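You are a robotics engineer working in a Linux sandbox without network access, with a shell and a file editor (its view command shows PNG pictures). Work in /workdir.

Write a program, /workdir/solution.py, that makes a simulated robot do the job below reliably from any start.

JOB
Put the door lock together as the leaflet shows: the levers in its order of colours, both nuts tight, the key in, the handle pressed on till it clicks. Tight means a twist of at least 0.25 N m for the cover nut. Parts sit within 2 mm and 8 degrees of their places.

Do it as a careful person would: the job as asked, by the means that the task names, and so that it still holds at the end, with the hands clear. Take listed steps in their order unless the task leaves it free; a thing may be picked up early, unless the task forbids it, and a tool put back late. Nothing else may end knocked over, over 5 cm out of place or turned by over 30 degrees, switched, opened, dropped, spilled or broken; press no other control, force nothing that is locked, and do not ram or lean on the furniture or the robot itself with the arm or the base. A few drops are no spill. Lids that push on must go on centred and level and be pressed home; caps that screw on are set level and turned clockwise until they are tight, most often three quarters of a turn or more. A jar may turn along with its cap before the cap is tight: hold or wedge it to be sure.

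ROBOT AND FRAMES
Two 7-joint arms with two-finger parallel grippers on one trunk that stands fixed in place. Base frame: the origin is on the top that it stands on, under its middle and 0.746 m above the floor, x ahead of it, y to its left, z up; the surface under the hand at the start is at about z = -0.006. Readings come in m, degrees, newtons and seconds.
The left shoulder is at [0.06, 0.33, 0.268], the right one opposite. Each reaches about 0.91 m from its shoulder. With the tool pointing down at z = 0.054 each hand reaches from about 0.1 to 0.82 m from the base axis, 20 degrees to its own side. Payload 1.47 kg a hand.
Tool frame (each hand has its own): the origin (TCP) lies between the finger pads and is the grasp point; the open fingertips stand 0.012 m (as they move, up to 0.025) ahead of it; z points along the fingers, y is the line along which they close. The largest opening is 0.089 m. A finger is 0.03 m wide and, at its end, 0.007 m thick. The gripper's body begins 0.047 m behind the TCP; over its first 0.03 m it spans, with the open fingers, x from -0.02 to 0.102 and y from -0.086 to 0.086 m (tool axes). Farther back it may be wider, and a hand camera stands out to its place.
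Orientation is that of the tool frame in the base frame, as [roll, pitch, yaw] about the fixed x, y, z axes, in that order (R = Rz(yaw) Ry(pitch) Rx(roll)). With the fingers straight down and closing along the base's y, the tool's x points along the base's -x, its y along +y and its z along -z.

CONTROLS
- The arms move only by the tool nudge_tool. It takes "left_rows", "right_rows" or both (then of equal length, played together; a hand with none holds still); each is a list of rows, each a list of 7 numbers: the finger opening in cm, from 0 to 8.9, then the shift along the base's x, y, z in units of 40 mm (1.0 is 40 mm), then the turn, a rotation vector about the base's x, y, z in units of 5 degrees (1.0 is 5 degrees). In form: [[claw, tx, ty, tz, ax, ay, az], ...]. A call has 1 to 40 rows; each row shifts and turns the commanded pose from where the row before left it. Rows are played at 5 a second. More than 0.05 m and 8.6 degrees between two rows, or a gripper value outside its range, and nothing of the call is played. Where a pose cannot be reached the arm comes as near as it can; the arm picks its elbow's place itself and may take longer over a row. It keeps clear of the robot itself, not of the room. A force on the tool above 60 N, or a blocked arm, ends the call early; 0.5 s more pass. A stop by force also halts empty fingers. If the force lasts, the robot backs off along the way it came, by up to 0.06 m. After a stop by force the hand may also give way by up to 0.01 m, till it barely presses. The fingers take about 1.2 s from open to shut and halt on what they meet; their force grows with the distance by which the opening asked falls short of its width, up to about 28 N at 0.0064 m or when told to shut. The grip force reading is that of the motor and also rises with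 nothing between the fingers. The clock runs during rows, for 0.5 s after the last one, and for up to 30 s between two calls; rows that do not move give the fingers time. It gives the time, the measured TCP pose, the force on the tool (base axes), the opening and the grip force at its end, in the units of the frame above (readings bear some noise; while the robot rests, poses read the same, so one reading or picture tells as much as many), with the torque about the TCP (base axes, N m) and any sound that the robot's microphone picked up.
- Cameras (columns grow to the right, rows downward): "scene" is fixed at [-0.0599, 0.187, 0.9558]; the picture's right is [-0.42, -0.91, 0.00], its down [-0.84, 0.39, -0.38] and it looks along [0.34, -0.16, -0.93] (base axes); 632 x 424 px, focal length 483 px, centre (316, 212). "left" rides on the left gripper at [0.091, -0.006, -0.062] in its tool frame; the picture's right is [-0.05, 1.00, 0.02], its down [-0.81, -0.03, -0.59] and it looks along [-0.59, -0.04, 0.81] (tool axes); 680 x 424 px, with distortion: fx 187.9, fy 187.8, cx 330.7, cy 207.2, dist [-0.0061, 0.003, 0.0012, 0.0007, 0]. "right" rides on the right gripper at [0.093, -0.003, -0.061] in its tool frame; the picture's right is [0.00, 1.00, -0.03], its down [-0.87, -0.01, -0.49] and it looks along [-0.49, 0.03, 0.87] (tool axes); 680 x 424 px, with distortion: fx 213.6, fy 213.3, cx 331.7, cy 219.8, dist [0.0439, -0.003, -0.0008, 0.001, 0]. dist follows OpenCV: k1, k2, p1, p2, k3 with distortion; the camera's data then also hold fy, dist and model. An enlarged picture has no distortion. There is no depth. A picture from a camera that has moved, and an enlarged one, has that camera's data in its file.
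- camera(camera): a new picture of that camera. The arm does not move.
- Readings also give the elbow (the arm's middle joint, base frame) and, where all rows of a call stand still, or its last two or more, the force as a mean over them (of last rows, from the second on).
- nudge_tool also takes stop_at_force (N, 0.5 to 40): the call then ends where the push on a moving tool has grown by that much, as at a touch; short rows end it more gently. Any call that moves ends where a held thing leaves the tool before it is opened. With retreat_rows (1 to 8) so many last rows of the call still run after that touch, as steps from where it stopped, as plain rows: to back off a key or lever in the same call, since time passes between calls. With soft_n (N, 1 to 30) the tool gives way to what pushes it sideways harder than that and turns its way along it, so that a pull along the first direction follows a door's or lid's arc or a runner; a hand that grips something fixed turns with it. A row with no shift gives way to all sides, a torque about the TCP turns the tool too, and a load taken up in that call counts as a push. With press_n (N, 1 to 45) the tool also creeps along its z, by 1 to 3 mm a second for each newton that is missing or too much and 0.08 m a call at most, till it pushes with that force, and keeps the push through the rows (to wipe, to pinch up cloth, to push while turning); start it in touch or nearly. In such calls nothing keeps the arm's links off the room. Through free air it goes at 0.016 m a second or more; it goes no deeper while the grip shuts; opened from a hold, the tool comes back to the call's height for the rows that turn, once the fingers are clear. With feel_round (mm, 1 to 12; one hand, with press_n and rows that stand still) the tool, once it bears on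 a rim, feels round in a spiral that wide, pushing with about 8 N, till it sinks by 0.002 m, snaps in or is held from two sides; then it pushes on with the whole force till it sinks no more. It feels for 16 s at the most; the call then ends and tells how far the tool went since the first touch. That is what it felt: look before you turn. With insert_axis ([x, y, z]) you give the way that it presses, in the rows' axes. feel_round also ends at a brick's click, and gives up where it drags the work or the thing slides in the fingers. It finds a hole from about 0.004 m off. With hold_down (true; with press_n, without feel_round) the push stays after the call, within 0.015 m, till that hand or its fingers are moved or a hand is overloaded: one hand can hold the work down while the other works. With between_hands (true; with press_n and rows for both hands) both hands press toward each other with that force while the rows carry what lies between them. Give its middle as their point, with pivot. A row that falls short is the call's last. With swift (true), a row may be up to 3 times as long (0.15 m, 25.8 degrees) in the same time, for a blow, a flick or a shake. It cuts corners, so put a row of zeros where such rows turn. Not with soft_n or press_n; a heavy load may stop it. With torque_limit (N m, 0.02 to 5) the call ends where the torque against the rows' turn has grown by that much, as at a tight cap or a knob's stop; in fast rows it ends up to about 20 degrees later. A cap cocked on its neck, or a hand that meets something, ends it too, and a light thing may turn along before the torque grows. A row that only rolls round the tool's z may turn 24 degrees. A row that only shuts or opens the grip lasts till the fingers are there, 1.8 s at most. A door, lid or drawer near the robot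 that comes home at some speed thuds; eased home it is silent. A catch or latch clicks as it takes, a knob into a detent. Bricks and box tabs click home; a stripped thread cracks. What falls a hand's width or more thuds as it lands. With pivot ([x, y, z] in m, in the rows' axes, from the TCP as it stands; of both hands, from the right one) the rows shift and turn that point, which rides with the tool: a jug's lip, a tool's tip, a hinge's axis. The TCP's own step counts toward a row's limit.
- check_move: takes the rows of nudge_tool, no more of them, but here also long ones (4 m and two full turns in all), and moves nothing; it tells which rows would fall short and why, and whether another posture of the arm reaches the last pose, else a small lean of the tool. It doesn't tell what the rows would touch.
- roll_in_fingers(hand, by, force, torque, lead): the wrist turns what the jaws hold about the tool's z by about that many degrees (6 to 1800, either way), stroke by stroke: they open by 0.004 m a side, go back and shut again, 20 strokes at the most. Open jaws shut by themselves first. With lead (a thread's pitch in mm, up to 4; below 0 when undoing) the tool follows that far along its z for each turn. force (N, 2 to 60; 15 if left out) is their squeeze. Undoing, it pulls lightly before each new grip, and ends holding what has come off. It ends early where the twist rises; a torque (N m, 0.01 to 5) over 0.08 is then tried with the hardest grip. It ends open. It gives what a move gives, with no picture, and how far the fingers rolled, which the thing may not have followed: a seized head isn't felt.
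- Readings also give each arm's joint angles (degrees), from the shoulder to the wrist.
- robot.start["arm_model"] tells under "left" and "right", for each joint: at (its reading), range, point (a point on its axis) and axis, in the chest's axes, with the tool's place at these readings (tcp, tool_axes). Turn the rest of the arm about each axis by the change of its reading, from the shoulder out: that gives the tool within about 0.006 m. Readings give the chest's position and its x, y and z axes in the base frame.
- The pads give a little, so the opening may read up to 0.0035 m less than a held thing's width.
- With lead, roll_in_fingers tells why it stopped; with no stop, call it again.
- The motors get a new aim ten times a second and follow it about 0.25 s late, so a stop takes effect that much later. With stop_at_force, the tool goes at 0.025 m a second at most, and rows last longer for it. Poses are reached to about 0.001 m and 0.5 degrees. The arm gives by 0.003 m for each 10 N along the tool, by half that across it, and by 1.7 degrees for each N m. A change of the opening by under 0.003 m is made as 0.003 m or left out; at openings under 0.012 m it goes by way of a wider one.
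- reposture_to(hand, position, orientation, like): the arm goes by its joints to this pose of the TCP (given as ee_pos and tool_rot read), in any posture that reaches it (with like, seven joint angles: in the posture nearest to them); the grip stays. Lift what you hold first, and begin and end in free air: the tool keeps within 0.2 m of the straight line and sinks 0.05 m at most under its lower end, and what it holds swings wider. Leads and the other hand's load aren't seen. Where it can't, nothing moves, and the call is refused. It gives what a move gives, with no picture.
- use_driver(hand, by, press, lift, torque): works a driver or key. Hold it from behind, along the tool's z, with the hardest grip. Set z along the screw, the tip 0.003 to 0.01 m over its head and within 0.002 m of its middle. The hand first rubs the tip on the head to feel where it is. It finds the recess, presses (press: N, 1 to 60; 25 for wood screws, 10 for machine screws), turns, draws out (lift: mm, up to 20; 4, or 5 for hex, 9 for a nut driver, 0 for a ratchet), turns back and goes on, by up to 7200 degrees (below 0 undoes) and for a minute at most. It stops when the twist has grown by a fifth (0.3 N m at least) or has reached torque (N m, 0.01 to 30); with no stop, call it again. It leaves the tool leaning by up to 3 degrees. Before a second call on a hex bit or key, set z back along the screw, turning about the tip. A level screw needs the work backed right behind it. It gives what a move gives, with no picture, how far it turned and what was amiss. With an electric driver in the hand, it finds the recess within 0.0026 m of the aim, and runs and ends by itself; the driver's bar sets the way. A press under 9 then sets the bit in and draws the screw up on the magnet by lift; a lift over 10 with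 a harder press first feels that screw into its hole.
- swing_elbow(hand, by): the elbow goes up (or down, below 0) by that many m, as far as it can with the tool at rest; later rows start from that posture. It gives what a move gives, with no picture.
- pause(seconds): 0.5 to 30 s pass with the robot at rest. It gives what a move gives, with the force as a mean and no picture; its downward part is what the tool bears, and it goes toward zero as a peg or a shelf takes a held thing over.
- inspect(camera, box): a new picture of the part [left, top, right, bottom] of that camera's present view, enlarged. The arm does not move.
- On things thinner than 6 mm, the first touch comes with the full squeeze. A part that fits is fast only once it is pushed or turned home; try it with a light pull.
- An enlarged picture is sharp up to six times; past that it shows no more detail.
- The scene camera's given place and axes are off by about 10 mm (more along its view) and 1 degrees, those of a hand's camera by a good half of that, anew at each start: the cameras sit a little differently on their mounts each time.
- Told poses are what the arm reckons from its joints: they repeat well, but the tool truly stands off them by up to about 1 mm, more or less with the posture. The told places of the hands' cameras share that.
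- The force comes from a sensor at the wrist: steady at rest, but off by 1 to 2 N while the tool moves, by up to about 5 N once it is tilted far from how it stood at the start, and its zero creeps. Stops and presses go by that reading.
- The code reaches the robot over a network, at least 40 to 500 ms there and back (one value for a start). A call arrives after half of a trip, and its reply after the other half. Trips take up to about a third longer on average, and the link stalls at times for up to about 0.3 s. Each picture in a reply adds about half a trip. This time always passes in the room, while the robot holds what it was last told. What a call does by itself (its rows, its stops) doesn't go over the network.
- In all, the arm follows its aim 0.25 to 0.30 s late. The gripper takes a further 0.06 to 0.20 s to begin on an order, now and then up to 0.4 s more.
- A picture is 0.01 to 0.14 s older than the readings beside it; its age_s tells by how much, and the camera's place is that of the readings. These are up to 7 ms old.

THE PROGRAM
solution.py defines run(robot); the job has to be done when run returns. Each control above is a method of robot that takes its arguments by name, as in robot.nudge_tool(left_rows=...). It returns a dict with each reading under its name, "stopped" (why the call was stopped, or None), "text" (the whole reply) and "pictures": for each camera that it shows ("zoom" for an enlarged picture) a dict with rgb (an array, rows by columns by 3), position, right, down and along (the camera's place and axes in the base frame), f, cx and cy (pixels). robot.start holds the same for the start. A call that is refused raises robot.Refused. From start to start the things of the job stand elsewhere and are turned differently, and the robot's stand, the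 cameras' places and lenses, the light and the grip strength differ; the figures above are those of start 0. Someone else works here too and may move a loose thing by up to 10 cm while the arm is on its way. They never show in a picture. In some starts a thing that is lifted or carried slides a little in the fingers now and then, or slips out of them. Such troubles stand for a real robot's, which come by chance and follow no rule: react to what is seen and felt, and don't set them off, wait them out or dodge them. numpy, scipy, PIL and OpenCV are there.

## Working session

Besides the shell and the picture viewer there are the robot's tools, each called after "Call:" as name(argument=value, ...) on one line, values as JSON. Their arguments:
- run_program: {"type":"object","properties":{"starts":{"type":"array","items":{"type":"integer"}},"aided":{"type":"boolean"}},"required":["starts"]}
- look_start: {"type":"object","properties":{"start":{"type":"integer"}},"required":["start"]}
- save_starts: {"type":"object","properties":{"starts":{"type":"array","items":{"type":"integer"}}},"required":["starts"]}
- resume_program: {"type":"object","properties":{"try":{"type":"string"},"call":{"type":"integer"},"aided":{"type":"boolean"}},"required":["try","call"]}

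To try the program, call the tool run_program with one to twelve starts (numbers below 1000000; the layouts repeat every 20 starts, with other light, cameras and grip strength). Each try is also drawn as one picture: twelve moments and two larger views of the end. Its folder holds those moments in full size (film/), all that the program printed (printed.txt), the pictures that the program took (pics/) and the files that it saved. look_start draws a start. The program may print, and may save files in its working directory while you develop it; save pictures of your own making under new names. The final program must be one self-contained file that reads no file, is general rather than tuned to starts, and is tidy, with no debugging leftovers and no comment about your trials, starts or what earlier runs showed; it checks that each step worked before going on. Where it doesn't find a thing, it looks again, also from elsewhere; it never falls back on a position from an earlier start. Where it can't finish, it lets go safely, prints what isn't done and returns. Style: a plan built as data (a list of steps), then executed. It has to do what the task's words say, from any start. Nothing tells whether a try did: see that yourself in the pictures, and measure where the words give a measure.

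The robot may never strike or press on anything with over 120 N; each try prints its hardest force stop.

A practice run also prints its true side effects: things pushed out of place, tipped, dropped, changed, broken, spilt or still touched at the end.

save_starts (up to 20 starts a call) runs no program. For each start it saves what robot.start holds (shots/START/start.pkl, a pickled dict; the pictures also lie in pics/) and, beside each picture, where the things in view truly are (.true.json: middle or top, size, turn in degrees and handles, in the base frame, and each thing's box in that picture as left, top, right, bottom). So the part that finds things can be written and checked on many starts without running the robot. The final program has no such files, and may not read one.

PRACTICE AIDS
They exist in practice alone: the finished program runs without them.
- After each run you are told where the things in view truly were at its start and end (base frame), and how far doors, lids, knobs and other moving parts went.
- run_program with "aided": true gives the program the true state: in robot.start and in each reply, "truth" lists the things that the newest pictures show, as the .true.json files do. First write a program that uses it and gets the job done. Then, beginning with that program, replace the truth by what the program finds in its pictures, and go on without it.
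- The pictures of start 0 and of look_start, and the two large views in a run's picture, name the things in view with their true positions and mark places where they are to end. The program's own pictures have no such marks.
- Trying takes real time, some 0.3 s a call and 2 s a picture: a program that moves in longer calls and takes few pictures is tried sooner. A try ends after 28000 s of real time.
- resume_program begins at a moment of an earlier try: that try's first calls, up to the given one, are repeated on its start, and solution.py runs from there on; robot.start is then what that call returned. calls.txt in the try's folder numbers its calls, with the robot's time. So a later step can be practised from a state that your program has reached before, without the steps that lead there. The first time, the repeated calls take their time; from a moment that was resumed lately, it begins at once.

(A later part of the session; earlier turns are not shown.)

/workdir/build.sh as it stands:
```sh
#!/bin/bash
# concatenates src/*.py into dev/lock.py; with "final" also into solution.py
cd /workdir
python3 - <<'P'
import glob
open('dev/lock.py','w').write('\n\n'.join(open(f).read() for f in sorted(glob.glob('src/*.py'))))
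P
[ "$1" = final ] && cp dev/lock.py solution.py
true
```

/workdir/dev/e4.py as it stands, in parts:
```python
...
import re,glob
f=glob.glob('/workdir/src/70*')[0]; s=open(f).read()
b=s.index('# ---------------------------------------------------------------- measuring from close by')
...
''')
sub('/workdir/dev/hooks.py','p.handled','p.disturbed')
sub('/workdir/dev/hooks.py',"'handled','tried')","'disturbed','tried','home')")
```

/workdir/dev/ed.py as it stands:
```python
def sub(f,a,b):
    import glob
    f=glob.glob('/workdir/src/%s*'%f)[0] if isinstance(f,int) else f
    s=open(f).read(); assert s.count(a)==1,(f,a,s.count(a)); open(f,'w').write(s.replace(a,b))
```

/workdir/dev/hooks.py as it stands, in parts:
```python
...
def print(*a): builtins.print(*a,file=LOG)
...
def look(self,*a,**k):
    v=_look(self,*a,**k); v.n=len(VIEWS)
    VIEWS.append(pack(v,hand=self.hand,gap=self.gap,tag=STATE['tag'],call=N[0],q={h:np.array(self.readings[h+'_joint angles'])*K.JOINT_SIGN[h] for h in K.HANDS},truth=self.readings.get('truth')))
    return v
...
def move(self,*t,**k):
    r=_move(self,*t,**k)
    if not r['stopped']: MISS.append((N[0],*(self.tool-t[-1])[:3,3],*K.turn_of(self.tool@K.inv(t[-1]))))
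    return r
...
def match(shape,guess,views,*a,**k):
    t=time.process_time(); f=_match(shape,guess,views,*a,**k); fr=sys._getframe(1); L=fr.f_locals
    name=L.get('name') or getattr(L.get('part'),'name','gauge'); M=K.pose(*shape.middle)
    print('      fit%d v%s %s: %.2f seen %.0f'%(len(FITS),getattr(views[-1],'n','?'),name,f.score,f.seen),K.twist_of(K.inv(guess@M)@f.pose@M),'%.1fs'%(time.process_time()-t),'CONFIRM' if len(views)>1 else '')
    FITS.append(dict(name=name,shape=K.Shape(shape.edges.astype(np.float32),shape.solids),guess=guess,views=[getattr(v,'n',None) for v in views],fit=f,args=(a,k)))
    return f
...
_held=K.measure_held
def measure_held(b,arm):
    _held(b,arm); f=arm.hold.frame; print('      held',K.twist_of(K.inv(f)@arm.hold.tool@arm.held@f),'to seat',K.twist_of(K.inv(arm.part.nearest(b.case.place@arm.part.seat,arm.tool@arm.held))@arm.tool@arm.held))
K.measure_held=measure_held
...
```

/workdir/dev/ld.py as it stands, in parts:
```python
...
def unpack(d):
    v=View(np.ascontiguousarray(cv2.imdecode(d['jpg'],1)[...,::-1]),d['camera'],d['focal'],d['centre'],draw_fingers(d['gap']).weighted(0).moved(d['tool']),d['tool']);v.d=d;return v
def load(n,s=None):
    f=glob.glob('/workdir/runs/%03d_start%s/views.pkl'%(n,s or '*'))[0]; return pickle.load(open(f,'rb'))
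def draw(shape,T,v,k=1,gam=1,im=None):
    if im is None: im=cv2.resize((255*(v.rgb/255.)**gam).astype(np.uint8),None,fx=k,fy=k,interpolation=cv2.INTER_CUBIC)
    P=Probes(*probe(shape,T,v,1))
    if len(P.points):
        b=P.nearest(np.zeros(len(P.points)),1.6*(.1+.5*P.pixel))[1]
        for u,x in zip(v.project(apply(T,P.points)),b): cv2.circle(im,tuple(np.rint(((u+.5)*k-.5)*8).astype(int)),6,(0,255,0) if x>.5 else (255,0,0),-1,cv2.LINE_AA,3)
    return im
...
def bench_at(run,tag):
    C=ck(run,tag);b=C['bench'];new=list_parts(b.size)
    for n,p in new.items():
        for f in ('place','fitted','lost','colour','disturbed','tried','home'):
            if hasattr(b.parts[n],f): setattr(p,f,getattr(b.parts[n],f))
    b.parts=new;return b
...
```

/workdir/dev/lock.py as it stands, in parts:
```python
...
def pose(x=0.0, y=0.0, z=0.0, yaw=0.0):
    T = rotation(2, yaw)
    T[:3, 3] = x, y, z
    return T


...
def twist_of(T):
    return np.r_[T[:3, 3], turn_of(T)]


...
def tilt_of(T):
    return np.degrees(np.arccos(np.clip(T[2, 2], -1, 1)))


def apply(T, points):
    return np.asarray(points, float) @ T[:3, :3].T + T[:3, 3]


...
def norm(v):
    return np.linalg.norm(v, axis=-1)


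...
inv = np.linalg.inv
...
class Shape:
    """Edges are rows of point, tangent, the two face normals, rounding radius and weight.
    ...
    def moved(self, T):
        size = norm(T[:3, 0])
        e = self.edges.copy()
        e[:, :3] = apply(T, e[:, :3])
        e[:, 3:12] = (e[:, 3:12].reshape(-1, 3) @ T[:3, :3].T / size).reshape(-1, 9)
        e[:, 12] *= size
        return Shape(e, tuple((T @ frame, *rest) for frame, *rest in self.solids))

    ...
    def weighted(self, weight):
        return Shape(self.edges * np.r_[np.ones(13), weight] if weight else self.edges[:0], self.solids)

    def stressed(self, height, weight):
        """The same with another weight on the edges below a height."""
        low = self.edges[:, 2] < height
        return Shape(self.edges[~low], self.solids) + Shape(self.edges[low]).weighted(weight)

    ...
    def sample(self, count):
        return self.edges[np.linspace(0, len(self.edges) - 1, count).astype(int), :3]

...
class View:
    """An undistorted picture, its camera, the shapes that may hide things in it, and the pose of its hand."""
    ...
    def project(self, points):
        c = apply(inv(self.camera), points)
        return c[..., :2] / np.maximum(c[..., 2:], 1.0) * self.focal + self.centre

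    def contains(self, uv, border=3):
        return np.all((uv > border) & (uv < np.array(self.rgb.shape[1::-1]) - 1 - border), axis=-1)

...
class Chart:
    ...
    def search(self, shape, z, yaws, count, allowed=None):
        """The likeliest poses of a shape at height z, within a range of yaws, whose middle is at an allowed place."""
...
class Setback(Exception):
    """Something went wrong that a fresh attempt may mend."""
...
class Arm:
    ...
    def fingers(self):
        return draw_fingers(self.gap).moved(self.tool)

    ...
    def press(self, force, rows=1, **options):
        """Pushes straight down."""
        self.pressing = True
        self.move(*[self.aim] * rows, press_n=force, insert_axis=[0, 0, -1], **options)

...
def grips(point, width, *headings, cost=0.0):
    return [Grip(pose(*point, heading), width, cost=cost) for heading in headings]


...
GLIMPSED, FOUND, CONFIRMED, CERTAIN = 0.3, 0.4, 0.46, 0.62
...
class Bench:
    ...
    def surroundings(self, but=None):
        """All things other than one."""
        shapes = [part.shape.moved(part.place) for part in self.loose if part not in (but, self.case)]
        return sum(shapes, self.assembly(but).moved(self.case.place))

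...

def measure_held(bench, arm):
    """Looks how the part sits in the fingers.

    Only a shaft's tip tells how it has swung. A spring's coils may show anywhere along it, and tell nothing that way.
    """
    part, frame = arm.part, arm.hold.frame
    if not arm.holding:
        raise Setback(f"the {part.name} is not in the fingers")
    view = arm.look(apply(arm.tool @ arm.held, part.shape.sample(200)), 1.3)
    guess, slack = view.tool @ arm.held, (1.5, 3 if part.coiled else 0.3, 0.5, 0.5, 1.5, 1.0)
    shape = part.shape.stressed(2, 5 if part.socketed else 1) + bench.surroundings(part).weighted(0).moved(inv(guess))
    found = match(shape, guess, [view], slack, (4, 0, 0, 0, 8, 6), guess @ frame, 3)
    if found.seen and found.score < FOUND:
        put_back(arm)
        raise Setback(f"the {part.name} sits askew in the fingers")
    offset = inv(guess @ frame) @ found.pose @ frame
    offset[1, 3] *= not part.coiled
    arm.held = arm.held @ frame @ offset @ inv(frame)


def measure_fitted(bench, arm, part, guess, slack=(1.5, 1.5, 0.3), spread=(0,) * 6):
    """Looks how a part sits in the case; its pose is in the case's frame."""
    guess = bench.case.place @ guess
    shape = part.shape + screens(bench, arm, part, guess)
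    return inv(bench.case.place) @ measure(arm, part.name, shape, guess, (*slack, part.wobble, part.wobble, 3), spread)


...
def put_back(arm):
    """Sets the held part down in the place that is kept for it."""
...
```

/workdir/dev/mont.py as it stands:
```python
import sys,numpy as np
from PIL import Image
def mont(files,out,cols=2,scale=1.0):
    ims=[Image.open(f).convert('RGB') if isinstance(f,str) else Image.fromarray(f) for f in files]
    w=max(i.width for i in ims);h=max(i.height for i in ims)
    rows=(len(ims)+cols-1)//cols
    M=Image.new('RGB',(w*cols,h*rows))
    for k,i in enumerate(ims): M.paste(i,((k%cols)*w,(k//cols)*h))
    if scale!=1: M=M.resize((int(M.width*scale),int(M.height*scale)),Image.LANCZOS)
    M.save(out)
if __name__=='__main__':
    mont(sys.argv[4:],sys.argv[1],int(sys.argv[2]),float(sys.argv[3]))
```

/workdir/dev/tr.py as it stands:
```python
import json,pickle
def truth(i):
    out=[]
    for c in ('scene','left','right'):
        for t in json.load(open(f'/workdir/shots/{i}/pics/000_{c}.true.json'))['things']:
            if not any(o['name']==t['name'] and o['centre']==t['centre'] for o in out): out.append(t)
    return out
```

```bash
cd /workdir/dev; export OMP_NUM_THREADS=1; python3 - <<'E'
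from ld import *
D=load(56,111)
ims=[]
for i in (170,173,176):
    F=D['fits'][i];v=unpack(D['views'][F['views'][-1]]);S=Shape(F['shape'].edges.astype(float),F['shape'].solids)
    ims+=[np.uint8(255*(v.rgb/255)**.7)[:,170:510].copy(),draw(S,F['guess'],v,1,.7)[:,170:510].copy(),draw(S,F['fit'].pose,v,1,.7)[:,170:510].copy()]
mont(ims[3:]+ims[2:3],'a.png',4,1.1)
E
grep -n "def draw_key" -A14 ../src/35_drawings.py
```

```text
115:def draw_key():
116-    """The steps of the bit differ from key to key, so it counts for little."""
117-    bow = prism(disc(12.13, n=60), -2.3, 2.3, radius=1.1) + rod((0, 0, -1.8), (0, 0, 1.8), 12.13).weighted(3)
118-    shank = (rod((0, 0, 2.6), (0, 0, 48), 2.86) + solid([disc(2.8)], 1.6, 48)
119-             + turned([(1.8, 0), (2.86, 1.6), (2.86, 1.7)]))
120-    bit = box(-1.3, 1.3, -10, -2, 5.5, 17, 0.3).weighted(0.4)
121-    return bow.moved(pose(z=61.2) @ rotation(1, 90)) + shank + bit
122-
123-
124-def draw_spindle():
125-    return box(-3.84, 3.84, -3.84, 3.84, 0, 56.7, 0.7)
126-
127-
128-def draw_rose():
129-    return turned([(20.3, 0), (20.3, 6.11), (18.85, 7.82), (6.89, 7.82), (5.89, 6.82), (5.89, 1.0)])
```

View /workdir/dev/a.png

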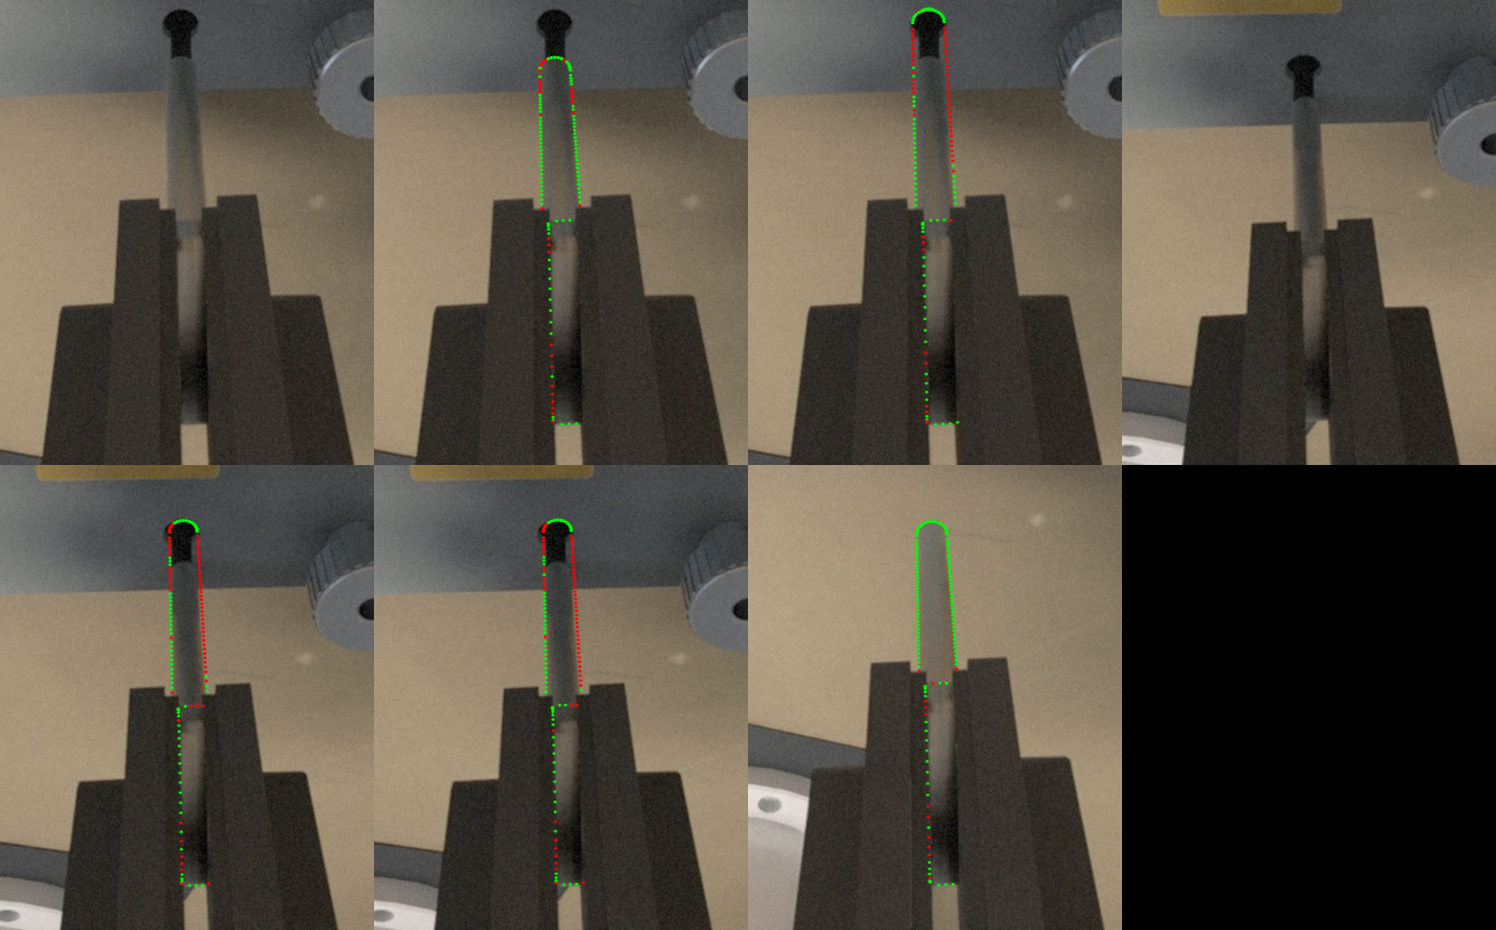

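```bash
cd /workdir; awk '/== set_in spindle/{f=1} f&&n++<64' runs/056_start112/log.txt | grep -v "repos\|pause\|case:\|stand:" | cut -c1-200 | tail -34; echo; awk '/== set_in first lever/{f=1} f&&n++<150' runs/056_start113/log.txt | grep -v "pause\|CONFIRM\|cand\|repos" | cut -c1-180 | sed -n '14,56p'
```

```text
      fit187 v209 spindle: 0.76 seen 83 [ 0.11  0.01 -0.02  0.04  0.17  0.  ] 0.0s 
      held [ 1.74 -0.04 -0.52  0.29 -1.18 -0.03] to seat [  1.38   0.5  101.84   0.31  -1.07  -0.2 ]
      fit189 v211 follower: 0.89 seen 119 [-0.   -0.09  0.03 -0.03  0.03 -0.22] 0.0s 
   #791 t1313 l nudge [271.  123.6 110.9] g8.0 F [-0.6 -0.9  0.1]  
      fit190 v212 spindle: 0.73 seen 83 [ 2.61  0.05 -0.39  0.07 -0.82  0.03] 0.0s 
      held [ 4.14 -0.01 -0.87  0.36 -2.   -0.  ] to seat [ 2.29  1.22 40.6   0.21 -0.83 -0.39]
      fit192 v214 follower: 0.82 seen 87 [ 0.16 -0.16  0.05 -0.03  0.04 -0.14] 0.0s 
   #795 t1315 l nudge [268.7 124.4  99.2] g8.0 F [-0.8 -0.6 -0.1]  
   #797 t1318 l nudge [268.8 123.9  98. ] g8.0 F [-0.6 -0.5  0.5] {'stop_at_force': 4.0} stopped in row 4 (left hand) TOUCH
      fit193 v215 spindle: 0.76 seen 78 [-2.73  0.08  0.2   0.17  1.58 -0.05] 0.0s 
      held [ 1.82  0.02 -0.75  0.53 -0.43 -0.05] to seat [-4.35  0.89 27.92  0.22  1.93 -0.4 ]
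   #799 t1336 l nudge [268.4 126.8  96.7] g8.0 F [-0.5 -1.6  3.9] {'press_n': 5, 'insert_axis': [0, 0, -1], 'feel_round': 3} the left tool went since the first touch: [-0.001, 0.0035, -0.0012]
      fit194 v216 spindle: 0.79 seen 67 [-2.68 -0.25  0.16 -0.38  9.64 -0.13] 1.1s 
      held [ 1.65 -0.13 -0.81  0.15  9.21 -0.14] to seat [-11.91   3.26  27.3   -0.41  11.1   -0.2 ]
   #801 t1339 l nudge [267.6 127.1 109.6] g8.0 F [-0.5 -0.6 -0.3]  
   #802 t1340 l nudge [267.6 127.3 154.6] g8.0 F [-0.7 -0.5 -0.1]  
   #804 t1343 l nudge [267.2 127.4 165.5] g8.0 F [-0.2 -0.5 -0.3]  
PRINT Setback: the spindle does not go in.
      fit195 v217 spindle: 0.81 seen 67 [ 0.12 -0.08  0.02 -0.24 -0.23 -0.15] 0.0s 
      held [ 1.71 -0.14 -0.8  -0.1   8.98 -0.27] to seat [ -6.01   0.41 102.66   0.15   9.22  -0.2 ]
      fit197 v219 follower: 0.86 seen 124 [ 0.33 -0.22  0.03 -0.    0.04  0.49] 0.0s 
   #809 t1347 l nudge [266.2 122.8 110.5] g8.0 F [-0.5 -0.7 -0.3]  
      fit198 v220 spindle: 0.84 seen 69 [ 0.31 -0.01  0.01 -0.03 -0.47  0.02] 0.0s 
      held [ 1.89 -0.15 -0.82 -0.13  8.52 -0.25] to seat [-0.34 -0.15 40.76  0.14 -0.32  0.02]
      fit200 v222 follower: 0.83 seen 106 [-0.01 -0.26  0.05 -0.03  0.05  0.24] 0.0s 
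   #813 t1349 l nudge [265.5 123.4  98.3] g8.0 F [-0.7 -1.2 -0.1]  
   #815 t1357 l nudge [266.5 122.8  70.8] g8.0 F [-0.4 -0.7  0.5] {'stop_at_force': 4.0} stopped in row 30 (left hand) TOUCH
   DEPTH [ 0.15 -0.67  1.02 -0.21 -0.1   0.02]
   #816 t1358 l nudge [266.5 122.8  70.7] g12.8 F [-0.6 -0.8  0. ]  
   #817 t1360 l nudge [265.5 123.4 126.9] g12.8 F [-0.3 -0.7  0. ]  
      fit202 v224 spindle: 0.87 seen 37 [-0.07 -0.11 -0.    0.35 -0.16  0.47] 0.0s 
   FITTED spindle [ 0.01  0.07 -0.    0.14 -0.27  0.43]
== set_in rose call 819 cpu 141
   choose left [0. 0. 1. 0. 0. 0.] lean 0 at [469. 388.  -1.   0.   0. 135.]

PRINT Setback: the right arm was stopped: stopped (right hand): the held thing left the tool; the commanded pose is now the measured one.
   #193 t328 r nudge [348.5  91.8 124.7] g29.9 F [ 0.4 -0.1  0.1]  
   SEEK first lever 76
   #195 t333 r nudge [375.   80.3 199.3] g88.7 F [ 0.2 -0.4  0.3]  
   EXAMINED first lever at [332.  88.   1.] -> 0.68 [332.   87.4  -0.3] up [0. 0. 1.] low 6.5 v82 9s
   LOOSE first lever [  32.71   18.61    0.42    0.17   -0.07 -120.99]
   choose right [ 42.   0.   0.   0.   0. 180.] lean -20 at [354.  79.  -2.   0.   0. 159.]
      fit68 v83 first lever: 0.89 seen 213 [-0.59 -2.64  0.23 -0.01 -0.1   0.02] 0.1s 
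   #209 t371 r nudge [316.4  93.5 124.5] g36.4 F [0.2 0.  0. ]  
   #210 t375 r nudge [317.9  94.7  44.5] g36.4 F [0.  0.2 0. ] {'stop_at_force': 6} 
      fit69 v84 first lever: 0.88 seen 208 [ 0.53  0.26  0.13 -0.01 -0.11  0.  ] 0.1s 
   #213 t378 r nudge [317.7  95.5  32.5] g36.4 F [-0.1  0.2  0. ] {'stop_at_force': 5} 
   #214 t379 r nudge [317.8  95.4  28. ] g36.4 F [0.6 0.2 0.7] {'stop_at_force': 5} 
   #215 t381 r nudge [317.4  95.6  28.7] g6.1 F [0.  1.2 3.1]  
   #216 t382 r nudge [317.6  95.1  27.6] g29.9 F [-0.3  0.1  0.6]  
   #217 t384 r nudge [317.6  94.5 121.7] g29.9 F [0.1 0.1 0.3]  
PRINT Setback: the fingers missed the first lever.
   SEEK first lever 85
   #219 t388 r nudge [297.9 104.5 199.4] g88.7 F [0.1 0.7 0. ]  
   EXAMINED first lever at [331.  76.   1.] -> 0.65 [329.2  73.2   0.4] up [0. 0. 1.] low 7.2 v91 9s
   LOOSE first lever [  45.52   13.73    1.14    0.11   -0.16 -119.08]
   choose right [ 42.   0.   0.   0.   0. 180.] lean -1 at [351.  66.  -1.   0.   0. 161.]
      fit84 v92 first lever: 0.88 seen 206 [-0.67 -1.78 -0.23 -0.03  0.21 -0.19] 0.0s 
   #234 t430 r nudge [320.6  76.  121.7] g32.3 F [0.3 0.  0. ]  
   #235 t435 r nudge [322.   78.1  42.1] g32.3 F [0.2 0.1 0.2] {'stop_at_force': 6} 
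      fit85 v93 first lever: 0.82 seen 196 [ 0.09  0.38  0.24 -0.01  0.13  0.12] 0.0s 
   #238 t438 r nudge [322.3  78.4  38.7] g32.3 F [ 0.3 -0.2  0.4] {'stop_at_force': 5} stopped in row 3 (right hand) TOUCH
PRINT Setback: the fingers met something beside the first lever.
   #239 t440 r nudge [321.9  77.4 117.3] g32.3 F [0.4 0.3 0.2]  
   SEEK first lever 94
   #241 t444 r nudge [325.8 111.9 199.4] g88.7 F [ 0.1 -0.3  0.5]  
   EXAMINED first lever at [331.  73.   1.] -> 0.64 [328.9  71.9   0.5] up [0. 0. 1.] low 7.3 v100 10s
   LOOSE first lever [  46.54   13.31    1.25    0.14   -0.14 -118.56]
   choose right [42.  0.  0.  0.  0.  0.] lean -45 at [351.  65.  -1.   0.   0. 162.]
      fit100 v101 first lever: 0.93 seen 202 [ 0.06 -0.25 -0.33 -0.01 -0.03  0.09] 0.0s 
   #255 t483 r nudge [319.2  75.4 123.7] g36.7 F [ 0.1 -0.7  0.7]  
   #256 t487 r nudge [319.   75.   43.8] g36.7 F [ 0.3 -0.7  0.5] {'stop_at_force': 6} 
      fit101 v102 first lever: 0.89 seen 200 [-0.02 -0.23 -0.06 -0.    0.02  0.15] 0.0s 
   #259 t490 r nudge [318.9  75.3  32.4] g36.7 F [1.  0.4 1.1] {'stop_at_force': 5} 
   #260 t492 r nudge [319.5  75.1  31. ] g36.7 F [ 0.3 -0.6  0.6] {'stop_at_force': 5} stopped in row 2 (right hand) TOUCH
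PRINT Setback: the fingers met something beside the first lever.
   #261 t494 r nudge [319.3  75.  121.7] g36.7 F [ 0.1 -0.7  0.5]  
   SEEK first lever 103
```

```bash
cd /workdir/dev; export OMP_NUM_THREADS=1; python3 - <<'E'
from ld import *
ims=[]
def add(D,n):
    im=np.uint8(255*(unpack(D['views'][n]).rgb/255)**.7);cv2.putText(im,'v%d'%n,(4,20),0,.7,(0,255,255),2);ims.append(im)
D=load(56,113)
for n in (80,81,90): add(D,n)
D=load(56,110)
L=[]
for n,d in enumerate(D['views']):
    if n>78:
        v=View(np.zeros((424,680,3),np.uint8),d['camera'],d['focal'],d['centre'],Shape(),d['tool'])
        if v.contains(v.project(np.array([250,24,16.])),25): L.append((round(d['focal']),n))
print(L)
for f,n in sorted(L)[-3:]: add(D,n)
mont(ims,'a.png',3,.75)
E
```

```text
[(401, 79), (402, 82), (977, 86), (1113, 87), (1131, 88), (935, 89), (942, 90), (926, 91), (402, 92), (402, 95), (401, 105), (403, 108), (545, 118), (541, 119), (540, 120), (542, 121), (541, 133), (539, 134), (398, 147), (1094, 148)]
```

View /workdir/dev/a.png

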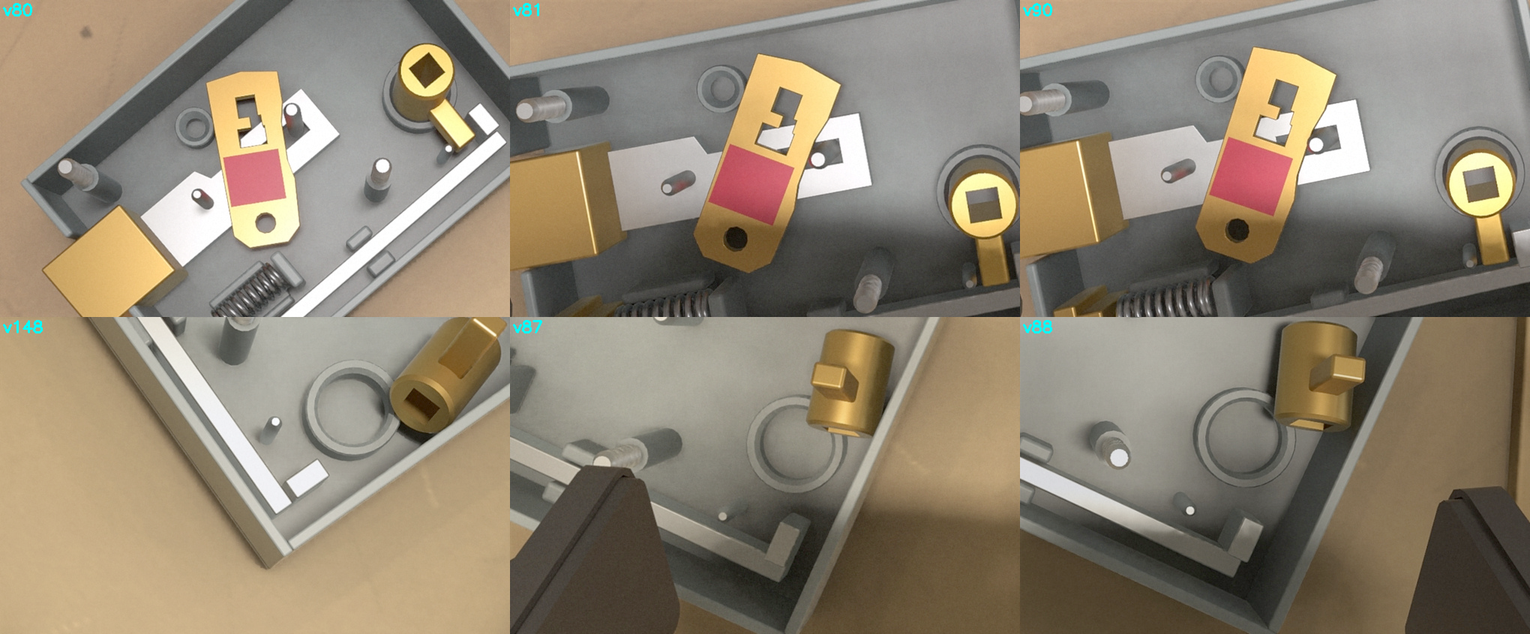

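```bash
cd /workdir; python3 - <<'E'
import glob,re
for f in sorted(glob.glob('runs/0[345]*/log.txt')):
    if f[5:8] in('048','049','047'): continue
    tag='';L=open(f).read().split('\n');n=0;out=[]
    for i,l in enumerate(L):
        if l.startswith('== set_in'): tag=l[10:].split(' call')[0]; n+=1
        if 'left the tool' in l and l.lstrip().startswith('#') or 'not in the fingers' in l:
            m=re.search(r't(\d+) (\w) (\w+) \[(.*?)\]',l)
            nxt=next((x for x in L[i:] if 'LOOSE' in x or 'FITTED' in x or 'Stopped' in x),'')
            out.append('   %s | %s | %s'%(tag,m.group(3)+' '+' '.join(m.group(4).split()) if m else 'silent',' '.join(nxt.split())[:80]))
    if n>2: print(f[5:17],n,'parts',*(['\n'+'\n'.join(out)] if out else []))
E
```

```text
031_start44/ 6 parts 
   yellow lever | nudge 298.7 -28.7 42.4 | PRINT Stopped: the yellow lever is not where it should be. Not done: set_in yell
   yellow lever | silent | PRINT Stopped: the yellow lever is not where it should be. Not done: set_in yell
031_start45/ 14 parts
031_start46/ 9 parts
031_start47/ 12 parts
031_start60/ 4 parts
033_start45/ 10 parts
033_start48/ 10 parts
034_start45/ 7 parts
037_start61/ 3 parts 
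   spring | nudge 387. -302.2 51.8 | LOOSE spring [228.12 141.75 2.89 -1.54 -0.16 11.59]
037_start62/ 16 parts
037_start68/ 10 parts
044_start78/ 16 parts 
   third lever | nudge 152.7 30. 51.7 | FITTED third lever [ 0.46 -0.11 0.05 0.05 -0.11 0.29]
044_start80/ 9 parts
044_start88/ 5 parts 
   first lever | nudge 192.2 -168.1 121.9 | LOOSE first lever [-152.02 -3.34 8.47 -0.32 -0.02 3.09]
   first lever | nudge 193.3 -167.1 42.7 | PRINT Stopped: 10 attempts to put the first lever in failed. Not done: put the f
044_start95/ 3 parts
045_start100 16 parts
045_start108 13 parts
045_start115 16 parts
046_start101 12 parts
046_start103 16 parts
046_start104 5 parts 
   latch bolt | nudge 342.7 -63.9 69.6 | LOOSE latch bolt [-2.14 0.1 -0.18 0.25 0.27 -0.1 ]
   latch bolt | nudge 340.6 -61.3 116.1 | LOOSE latch bolt [-6.35 -0.03 11.18 23.91 -4.77 -1.8 ]
   first lever | nudge 210.2 256.1 119.1 | PRINT Stopped: the first lever is nowhere to be found. Not done: put the first l
046_start107 13 parts
046_start116 16 parts 
   second nut | nudge 212.5 -391.7 66.1 | LOOSE key [ 0.02 -0.02 0.02 5.3 0.03 -0.64]
050_start101 16 parts
050_start104 16 parts 
   second lever | repos 312.2 105.1 156.4 | LOOSE second lever [-139.51 -104.68 -10.01 -0.1 0.37 105.7 ]
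   second lever | nudge 454. 228. 61. | LOOSE second lever [-155.38 189.01 -12.01 -0.17 -0.25 -170.64]
050_start105 16 parts 
   follower | nudge 207.5 380.6 44. | LOOSE follower [-281.9 -115.53 -3.78 -0.14 0.01 -27.96]
   second lever | repos 326.8 188.3 155.5 | LOOSE second lever [-130.88 63.96 -8.19 -6.75 0.35 -100.45]
050_start106 16 parts
050_start107 3 parts
050_start109 16 parts 
   dead bolt | nudge 343.5 76. 75. | LOOSE dead bolt [ -88.22 117.58 -2.82 0.18 0.37 -139.45]
051_start101 6 parts
051_start104 3 parts
056_start111 13 parts
056_start112 16 parts
056_start113 5 parts 
   first lever | repos 348.7 91.4 124.8 | LOOSE first lever [ 32.71 18.61 0.42 0.17 -0.07 -120.99]
056_start127 16 parts 
   latch bolt | nudge 371.6 -400.6 79.9 | LOOSE latch bolt [ 2.75 106.1 -1.26 0.8 1.74 -8.08]
056_start128 16 parts
```

```bash
cd /workdir; cat src/30_shapes.py; sed -n 44,114p src/35_drawings.py
```

```text
# ---------------------------------------------------------------- drawings of things

EDGE_SPACING = 1.0


@dataclass
class Shape:
    """Edges are rows of point, tangent, the two face normals, rounding radius and weight.

    Solids are upright prisms (frame, outline segments, bottom, top) that hide what lies behind them.
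    """
    edges: np.ndarray = field(default_factory=lambda: np.zeros((0, 14)))
    solids: tuple = ()

    def __add__(self, other):
        return Shape(np.vstack([self.edges, other.edges]), self.solids + other.solids)

    def moved(self, T):
        size = norm(T[:3, 0])
        e = self.edges.copy()
        e[:, :3] = apply(T, e[:, :3])
        e[:, 3:12] = (e[:, 3:12].reshape(-1, 3) @ T[:3, :3].T / size).reshape(-1, 9)
        e[:, 12] *= size
        return Shape(e, tuple((T @ frame, *rest) for frame, *rest in self.solids))

    def scaled(self, size):
        return self.moved(np.diag([size, size, size, 1.0]))

    def weighted(self, weight):
        return Shape(self.edges * np.r_[np.ones(13), weight] if weight else self.edges[:0], self.solids)

    def stressed(self, height, weight):
        """The same with another weight on the edges below a height."""
        low = self.edges[:, 2] < height
        return Shape(self.edges[~low], self.solids) + Shape(self.edges[low]).weighted(weight)

    @property
    def middle(self):
        return (self.edges[:, :3].min(0) + self.edges[:, :3].max(0)) / 2

    @property
    def extent(self):
        return np.ptp(self.surface(), axis=0)

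    def sample(self, count):
        return self.edges[np.linspace(0, len(self.edges) - 1, count).astype(int), :3]

    def surface(self):
        """Points on the edges and round the bars."""
        p, t, r = self.edges[:, :3], self.edges[:, 3:6], self.edges[:, 12:13]
        u = unit(np.cross(t, (0.01, 0.02, 1)))
        bars = r[:, 0] > 2
        rings = [p + r * (c * u + s * np.cross(t, u)) for c, s in disc(1, n=8)]
        return np.vstack([p + r * unit(self.edges[:, 6:9] + self.edges[:, 9:12])] + [ring[bars][::3] for ring in rings])

    def hides(self, points, eye, skip=0.5):
        """Which points have a solid between them and the eye, not counting the first `skip` mm."""
        hidden = np.zeros(len(points), bool)
        start = (skip / norm(eye - points))[:, None]
        for frame, segments, bottom, top in self.solids:
            p = apply(inv(frame), points)
            d = apply(inv(frame), eye) - p + 1e-9
            corners = np.c_[[segments.min((0, 1)), segments.max((0, 1))], [bottom, top]]
            spans = np.sort((corners[:, None] - p) / d, axis=0)
            near = ~hidden & (np.maximum(spans[0].max(1), start[:, 0]) <= np.minimum(spans[1].min(1), 1))
            p, d, t0 = p[near], d[near], start[near]
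            a, e = segments[:, 0], segments[:, 1] - segments[:, 0]
            wx, wy = a[:, 0] - p[:, :1], a[:, 1] - p[:, 1:2]
            det = d[:, :1] * e[:, 1] - d[:, 1:2] * e[:, 0] + 1e-12
            t, u = (wx * e[:, 1] - wy * e[:, 0]) / det, (wx * d[:, 1:2] - wy * d[:, :1]) / det
            crosses = (u >= 0) & (u < 1)
            enter, leave = np.maximum(spans[0][near, 2:], t0), spans[1][near, 2:]
            hidden[near] = (crosses & (t > enter) & (t < leave)).any(1) | ((crosses & (t > enter)).sum(1) % 2 == 1)
        return hidden

    def outline(self, eye):
        """Points, tangents and weights of the edges that show from the eye."""
        e = self.edges
        p, t, a, b, r = e[:, :3], e[:, 3:6], e[:, 6:9], e[:, 9:12], e[:, 12]
        view = unit(eye - p)
        faces = ((a * view).sum(1) > 0).astype(int) + ((b * view).sum(1) > 0)
        faces[(faces == 2) & (r > 5)] = 0
        faces[norm(a) == 0] = 1
        out = unit(np.cross(t, view))
        out[(out * (a + b)).sum(1) < 0] *= -1
        p = p + r[:, None] * np.where(faces[:, None] == 2, unit(a + b), out)
        weight = e[:, 13] * np.where((faces == 2) & (r > 0.2), 0.35, 1) * norm(np.cross(t, view))
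        keep = np.flatnonzero(faces)
        keep = keep[~self.hides(p[keep], eye, 0.5 + 2.5 * np.minimum(r[keep], 1))]
        return p[keep], t[keep], weight[keep]


def edge_rows(points, tangent, a, b, radius=0.0, weight=1.0):
    columns = [np.broadcast_to(c, np.shape(points)) for c in (points, tangent, a, b)]
    return Shape(np.c_[np.hstack(columns), np.tile([radius, weight], (len(points), 1))])


def line(start, end, a, b, radius=0.0, spacing=EDGE_SPACING):
    """A straight edge between two faces with the normals a and b; a long one counts less for its length."""
    start, end, a, b = (np.asarray(v, float) for v in (start, end, a, b))
    n = max(int(norm(end - start) / spacing - 0.437), 1)
    points = np.linspace(start, end, n + 2)[1:-1] - radius * (a + b) / (1 + a @ b)
    return edge_rows(points, unit(end - start), a, b, radius, min(1, (20 / n) ** 0.6))


def rod(start, end, radius):
    """The two flanks of a round bar."""
    return line(start, end, (0, 0, 0), (0, 0, 0), radius) + line(end, start, (0, 0, 0), (0, 0, 0), radius)


def tube(path, radius):
    """The two flanks of a bent bar."""
    tangent = unit(np.gradient(path, axis=0))
    return edge_rows(path, tangent, 0, 0, radius) + edge_rows(path, -tangent, 0, 0, radius)


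def disc(radius, x=0.0, y=0.0, n=20):
    a = np.linspace(0, 2 * np.pi, n, endpoint=False)
    return np.c_[x + radius * np.cos(a), y + radius * np.sin(a)]


def rectangle(x0, x1, y0, y1):
    return [(x0, y0), (x1, y0), (x1, y1), (x0, y1)]


def rounded(x0, x1, y0, y1, radius):
    arcs = disc(radius, n=12)[(3 * np.arange(2, 6)[:, None] + np.arange(4)) % 12]
    return (np.array(rectangle(x0 + radius, x1 - radius, y0 + radius, y1 - radius))[:, None] + arcs).reshape(-1, 2)


def solid(loops, bottom, top):
    segments = np.vstack([np.stack([loop, np.roll(loop, -1, 0)], 1) for loop in loops])
    return Shape(solids=((np.eye(4), segments.astype(float), bottom, top),))


def prism(outline, bottom, top, holes=(), radius=0.0, skip=()):
    """An upright prism; loops run anticlockwise, and the sides numbered in `skip` get no edges."""
    loops = [np.array(outline, float)] + [np.array(hole, float)[::-1] for hole in holes]
    shape, side = solid(loops, bottom, top), itertools.count()
    for loop in loops:
        ahead = np.roll(loop, -1, 0)
        normals = np.c_[unit(ahead - loop)[:, ::-1] * (1, -1), np.zeros(len(loop))]
        for p, q, before, normal in zip(loop, ahead, np.roll(normals, 1, 0), normals):
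            if next(side) in skip:
                continue
            shape += line((*p, top), (*q, top), normal, (0, 0, 1), radius)
            shape += line((*p, bottom), (*q, bottom), normal, (0, 0, -1), radius).weighted(0.6)
            if np.cross(before, normal)[2] > 0.6:
                shape += line((*p, bottom), (*p, top), before, normal, radius)
    return shape


def box(x0, x1, y0, y1, bottom, top, radius=0.0):
    return prism(rectangle(x0, x1, y0, y1), bottom, top, radius=radius)


def marking(outline, z, spacing=EDGE_SPACING):
    up = (0, 0, 1)
    return sum((line((*p, z), (*q, z), up, up, 0, spacing) for p, q in zip(outline, np.roll(outline, -1, 0))), Shape())


def turned(profile, x=0.0, y=0.0):
    """A round body; the profile (radius, height) runs up its outside, then inward and down its bore."""
    profile = np.array(profile, float)
    steps = unit(np.diff(np.vstack([profile[0] - (1, 0), profile, profile[-1] - (1, 0)]), axis=0))
    shape = Shape()
    for k, (r, z) in enumerate(profile):
        ring = np.c_[disc(1, n=int(4.37 * r) + 16), np.zeros(int(4.37 * r) + 16)]
        a, b = (ring * s[1] - (0, 0, s[0]) for s in steps[k:k + 2])
        shape += edge_rows(ring * r + (0, 0, z), np.cross((0, 0, 1), ring), a, b, weight=1 if k else 0.6)
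    bore = [disc(profile[-1, 0] * 1.02)] if profile[-1, 1] < profile[:, 1].max() else []
    for (r0, z0), (r1, z1) in itertools.pairwise(profile):
        if z1 > z0:
            shape += solid([disc(min(r0, r1))] + bore, z0, z1)
            if r0 == r1:
                shape += rod((0, 0, z0), (0, 0, z1), r0)
    return shape.moved(pose(x, y))
def draw_case():
    walls = [(-72.5, -50.3), (69.94, -50.3), (69.94, -47.6), (-69.8, -47.6), (-69.8, 47.6), (69.94, 47.6),
             (69.94, 50.3), (-72.5, 50.3)]
    shape = box(-72.5, 72.5, -50.3, 50.3, 0, FLOOR) + prism(walls, FLOOR, RIM, skip=(1, 5))
    for *outline, top in ((69.94, 72.5, -50.3, -26.98, RIM), (69.94, 72.5, 3.61, 19.53, RIM),
                          (69.94, 72.5, 42.46, 50.3, RIM), (-5.43, 3.92, 31.2, 35.0, 12.12),
                          (-5.43, 3.92, 42.37, 46.3, 12.12), (22.95, 27.04, 19.54, 32.58, 20.62),
                          (30.16, 53.25, 16.7, 19.9, 12.47), (30.16, 53.25, 32.5, 34.9, 12.47),
                          (30.16, 53.25, 19.9, 32.5, 8.42)):
        shape += box(*outline, FLOOR, top, 0.33)
    shape += turned([(12.79, FLOOR), (12.79, 8.32), (10.77, 8.32), (9.63, 7.11), (9.63, FLOOR)], *HUB)
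    shape += turned([(6.76, FLOOR), (6.76, 6.87), (5.29, 6.87), (3.33, 5.05), (3.33, FLOOR)], *KEYWAY)
    shape += turned([(2.92, FLOOR), (2.92, 22.39), (1.75, 24.44)], *PIVOT)
    shape += turned([(1.92, FLOOR), (1.92, 15.16), (0.97, 17.12)], -42.51, 30.02)
    for stud in STUDS:
        shape += turned([(4.26, FLOOR), (4.26, RIM), (2.93, RIM), (2.93, 37.78), (1.95, 39.45)], *stud)
    return shape


def draw_latch():
    head = [(0, -10.25), (6.76, -10.25), (6.76, -13.24), (12.47, -13.24), (12.47, -10.25), (18.06, -10.25),
            (29.63, 8.0), (29.63, 10.25), (12.47, 10.25), (12.47, 13.24), (6.76, 13.24), (6.76, 10.25), (0, 10.25)]
    return (prism(head, 0, 18.8, radius=0.4) + box(-117.6, 0, 5.04, 10.25, 0, 7.5, 0.3)
            + box(-117.6, -112.35, -5.6, 5.04, 0, 12.3, 0.3))


def draw_dead_bolt():
    tail = [(-72.5, -9.61), (-44.68, -9.61), (-41.74, -5.82), (-28.03, -5.82), (-25.16, -11.53), (0, -11.53),
            (0, 11.51), (-72.5, 11.51)]
    return (box(0, 33.5, -14.56, 14.56, 0, 19.1, 1.2) + prism(tail, 0, 3.45, [rectangle(-65.42, -47.76, -3.5, 3.5)])
            + turned([(2.25, 3.45), (2.25, 16.5), (1.17, 19.55)], *STUMP))


def draw_follower():
    return (turned([(9.16, 0), (9.16, 23.68), (8.23, 24.75)]) + marking(rectangle(-4.15, 4.15, -4.15, 4.15), 24.75)
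            + box(-3.78, 3.78, 8.5, 25.1, 6.2, 12.45, 1.0).weighted(2))


def draw_spring():
    turns = np.linspace(0, 10, 420)
    x = np.interp(turns, (0, 1.2, 8.8, 10), (-12.3, -11.26, 11.26, 12.3))
    coil = tube(np.c_[x, 4.8 * np.cos(2 * np.pi * turns), 4.8 * np.sin(2 * np.pi * turns)], 0.8).moved(rotation(0, 250))
    return coil + solid([disc(4.0)], -12, 12).moved(rotation(1, 90))


def draw_lever():
    """The belly and the gate differ from lever to lever, and are left out."""
    outline = [(-7.6, -6.7), (-2.8, -11.5), (13.53, -12.45), (20.25, -9.5), (34, -9.5), (40.8, -12.45),
               (51.2, -12.45), (53.15, 0), (51.2, 12.45), (-2.8, 11.5), (-7.6, 6.7)]
    holes = [rectangle(27, 33.5, -5.2, 4.45), rectangle(37.2, 44.7, -3.45, 3.45), disc(3.7, n=12)]
    return (prism(outline, 0, LEVER_THICKNESS, holes, skip=(2, 3, 4, 12, 18))
            + marking(rectangle(7.28, 24.7, -8.53, 10.85), LEVER_THICKNESS).weighted(0.5))


def draw_spacer():
    return turned([(7.78, 0.37), (7.78, 5.23), (7.41, 5.6), (3.83, 5.6), (3.24, 5.0), (3.24, 0.59)])


def draw_cover():
    x, y = KEYWAY
    keyhole = [*disc(3.77, x, y, 12)[np.r_[10:12, 0:9]], (x - 2.16, -45.8), (x + 2.16, -45.8)]
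    holes = [disc(10.0, *HUB, 36), keyhole] + [disc(3.5, *stud, 14) for stud in STUDS]
    return (prism(rectangle(-72.5, 72.5, -50.3, 50.3), 0, LID - RIM, holes)
            + box(-8.63, 24.0, -13.38, 1.75, LID - RIM, 12.1, 0.6))


def draw_nut():
    return turned([(6.7, 0), (6.7, 8.2), (11.35, 8.2), (11.35, 18.2), (11.2, 19),
                   (3.78, 19), (3.15, 18.4), (3.15, 0.6)])
```

```bash
cd /workdir/dev; python3 -c "import mujoco" 2>&1 | tail -1; python3 - <<'E'
from ed import sub
import glob
f=glob.glob('/workdir/src/70*')[0]; s=open(f).read()
a=s.index('def measure_held'); b=s.index('def measure_fitted')
s=s[:a]+'''def fit_held(bench, arm, views, search):
    """Adds a view, in the tool's frame, and gives the held part's pose there that fits them all, if any.

    Only a shaft's tip tells how it has swung. A spring's coils may show anywhere along it, and tell nothing that way.
    """
    part, frame = arm.part, arm.held @ arm.hold.frame
    view = arm.look(apply(arm.tool @ arm.held, part.shape.sample(200)), 1.3)
    hiding = view.screens + bench.surroundings(part).weighted(0)
    views.append(replace(view, camera=arm.mount, screens=hiding.moved(inv(view.tool))))
    shape, slack = part.shape.stressed(2, 5 if part.socketed else 1), (1.5, 3 if part.coiled else 0.3, 0.5, 0.5, 1.5, 1)
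    found = match(shape, arm.held, views, slack, search * np.array([4, 0, 0, 0, 8, 6]), frame, 3)
    offset = inv(frame) @ found.pose @ arm.hold.frame
    offset[1, 3] *= not part.coiled
    return None if found.seen and found.score < FOUND else frame @ offset @ inv(arm.hold.frame)


def measure_held(bench, arm, free=True):
    """Looks how the part sits in the fingers. In free air, what seems a slide has to show on another background too."""
    part, views, aim = arm.part, [], arm.aim
    if not arm.holding:
        raise Setback(f"the {part.name} is not in the fingers")
    held = fit_held(bench, arm, views, free or not part.socketed)
    if free and (held is None or norm(apply(held - arm.held, part.shape.sample(50))).max() > 1.2):
        arm.move(pose(z=15) @ aim)
        held = fit_held(bench, arm, views, True)
        arm.move(aim)
    if held is None:
        put_back(arm)
        raise Setback(f"the {part.name} sits askew in the fingers")
    arm.held = held


'''+s[b:]
open(f,'w').write(s)
sub(70,'''        measure_held(bench, arm)
        if tilt_of(arm.tool @ arm.held) < 2.5:
            arm.press(5, feel_round=3)
            measure_held(bench, arm)''','''        measure_held(bench, arm, free=False)
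        if tilt_of(arm.tool @ arm.held) < 2.5:
            arm.press(5, feel_round=3)
            measure_held(bench, arm, free=False)''')
sub('hooks.py',"def measure_held(b,arm):\n    _held(b,arm);","def measure_held(b,arm,**k):\n    _held(b,arm,**k);")
E
../build.sh; export OMP_NUM_THREADS=1; cat > t51.py <<'E'
from ld import *
def two(run,s,i,others,name,tag):
    D=load(run,s); b=bench_at('%03d_start%d'%(run,s),tag); P=b.parts[name]; F=D['fits'][i]; v=unpack(D['views'][F['views'][0]])
    class A: pass
    a=A(); a.part=P; a.hold=P.grips[0]; a.tool=v.tool; a.held=inv(v.tool)@F['guess']; a.mount=inv(v.tool)@v.camera
    V=[]
    for n in F['views']+others:
        a.look=lambda *x:unpack(D['views'][n]); h=fit_held(b,a,V,True); print(name,n,None if h is None else (twist_of(inv(a.held)@h),norm(apply(h-a.held,P.shape.sample(50))).max()))
two(56,111,173,[196],'key','set_in key'); two(56,111,181,[204],'key','set_in key'); two(56,112,190,[209],'spindle','set_in spindle')
E
python3 t51.py; awk '/#13[5-9]|#14[0-9]|#15[0-5]|choose|#18[0-9]|#190/' ../runs/056_start110/log.txt | grep -v pause | cut -c1-150 | sed -n '4,40p' | grep -v REFUSED | awk 'NR<22'
```

```text
key 199 (array([ 0.03, 11.04,  1.2 , 10.41,  0.  , -0.28]), np.float64(11.115171112751952))
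key 196 (array([-0.04,  0.11,  0.09, -0.01,  0.09, -0.21]), np.float64(0.1800566576932451))
key 207 (array([ 0.08, 10.61,  1.03, 10.13, -0.09, -0.18]), np.float64(10.668041923351085))
key 204 (array([-0.04,  0.06, -0.02,  0.07,  0.06, -0.07]), np.float64(0.08106729699240627))
spindle 212 (array([ 3.04,  0.08, -0.38,  0.07, -0.84,  0.04]), np.float64(3.0584499623297696))
spindle 209 (array([ 0.  ,  0.03,  0.01,  0.04,  0.06, -0.02]), np.float64(0.06321748612154607))
   choose left [  4.   9.   7.   9. -90.   9.] lean -45 at [112. 219.   2. -38.  82.  20.]
   #135 t270 l repos [ -6.2 439.3 216.9] g88.7 F [-1.8  0.4 -0.6] [ 72.  51.  88. 139. -23. 134. -45.] cl42  
   #136 t271 l repos [-143.6  433.6  160.4] g88.7 F [-1.3  0.5 -0.9] [ 78.  51.  91. 128. -29. 111. -34.] cl132  
   #137 t273 l repos [ 87.9 173.4 165.1] g88.7 F [-1.1  0.7 -0.5] [127.  88. 102. 161. -27.  91. -94.] cl38  
   #140 t275 l nudge [104.  218.5 132.8] g88.7 F [-0.8  0.3  0.1]  left hand out of reach, approached as far as the arm can: row 3 (row 3: the arm wou
   #142 t278 l nudge [103.9 218.2 133. ] g46.1 F [-0.8  0.5  0. ]  
   #143 t282 l nudge [104.  218.4  57.8] g45.6 F [-0.9  0.7 -0.2] {'stop_at_force': 6} 
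   #146 t284 l nudge [103.4 218.1  46.7] g45.6 F [-0.8  0.6 -0.2] {'stop_at_force': 5} 
   #147 t287 l nudge [103.4 218.2  28.5] g45.6 F [-0.8  0.7  0. ] {'stop_at_force': 5} 
   #148 t289 l nudge [104.1 218.4 128.9] g46.1 F [-1.   0.5 -0.3]  
   #149 t290 l repos [-28.9 182.6 132.8] g45.6 F [-0.1  0.4  0. ] [ 126.   97.  110.  155.  -46.  109. -112.] cl29  
   #150 t292 l repos [-112.4  274.1  195.9] g45.6 F [-0.4  0.5  0. ] [126.  79. 113. 138. -37. 131. -95.] cl59  
   #151 t294 l repos [-74.1 455.  193.4] g45.6 F [-1.3 -0.2 -0.8] [ 57.  45. 101. 134. -25. 116. -47.] cl92  
   #152 t298 l repos [201.8 351.2 182.8] g45.6 F [ 0.  -0.8  0.8] [-66. -33.  71. 143.  13. 105.  80.] cl50  
   #153 t300 l repos [146.9 201.1 185.8] g45.6 F [0.3 0.4 0.4] [-122.  -60.   57.  150.   26.  104.  138.] cl27  
   #154 t301 l nudge [146.6 201.2 185.8] g88.7 F [0.4 0.4 0.4]  
   choose left [  4.   9.   7.   9. -90.   9.] lean -45 at [113. 219.   2. -38.  82.  20.]
   #182 t363 l nudge [104.7 218.3  44.8] g46.4 F [-0.7  0.9  0.2] {'stop_at_force': 5} 
   #183 t365 l nudge [104.7 219.   27. ] g46.4 F [-0.8  0.9  0.1] {'stop_at_force': 5} 
   #184 t367 l nudge [104.7 219.4 126.5] g46.4 F [-0.9  0.5 -0.2]  
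   #185 t369 l repos [-28.1 182.4 130.7] g46.4 F [-0.2  0.5  0. ] [ 126.   96.  109.  155.  -47.  109. -111.] cl29  
```

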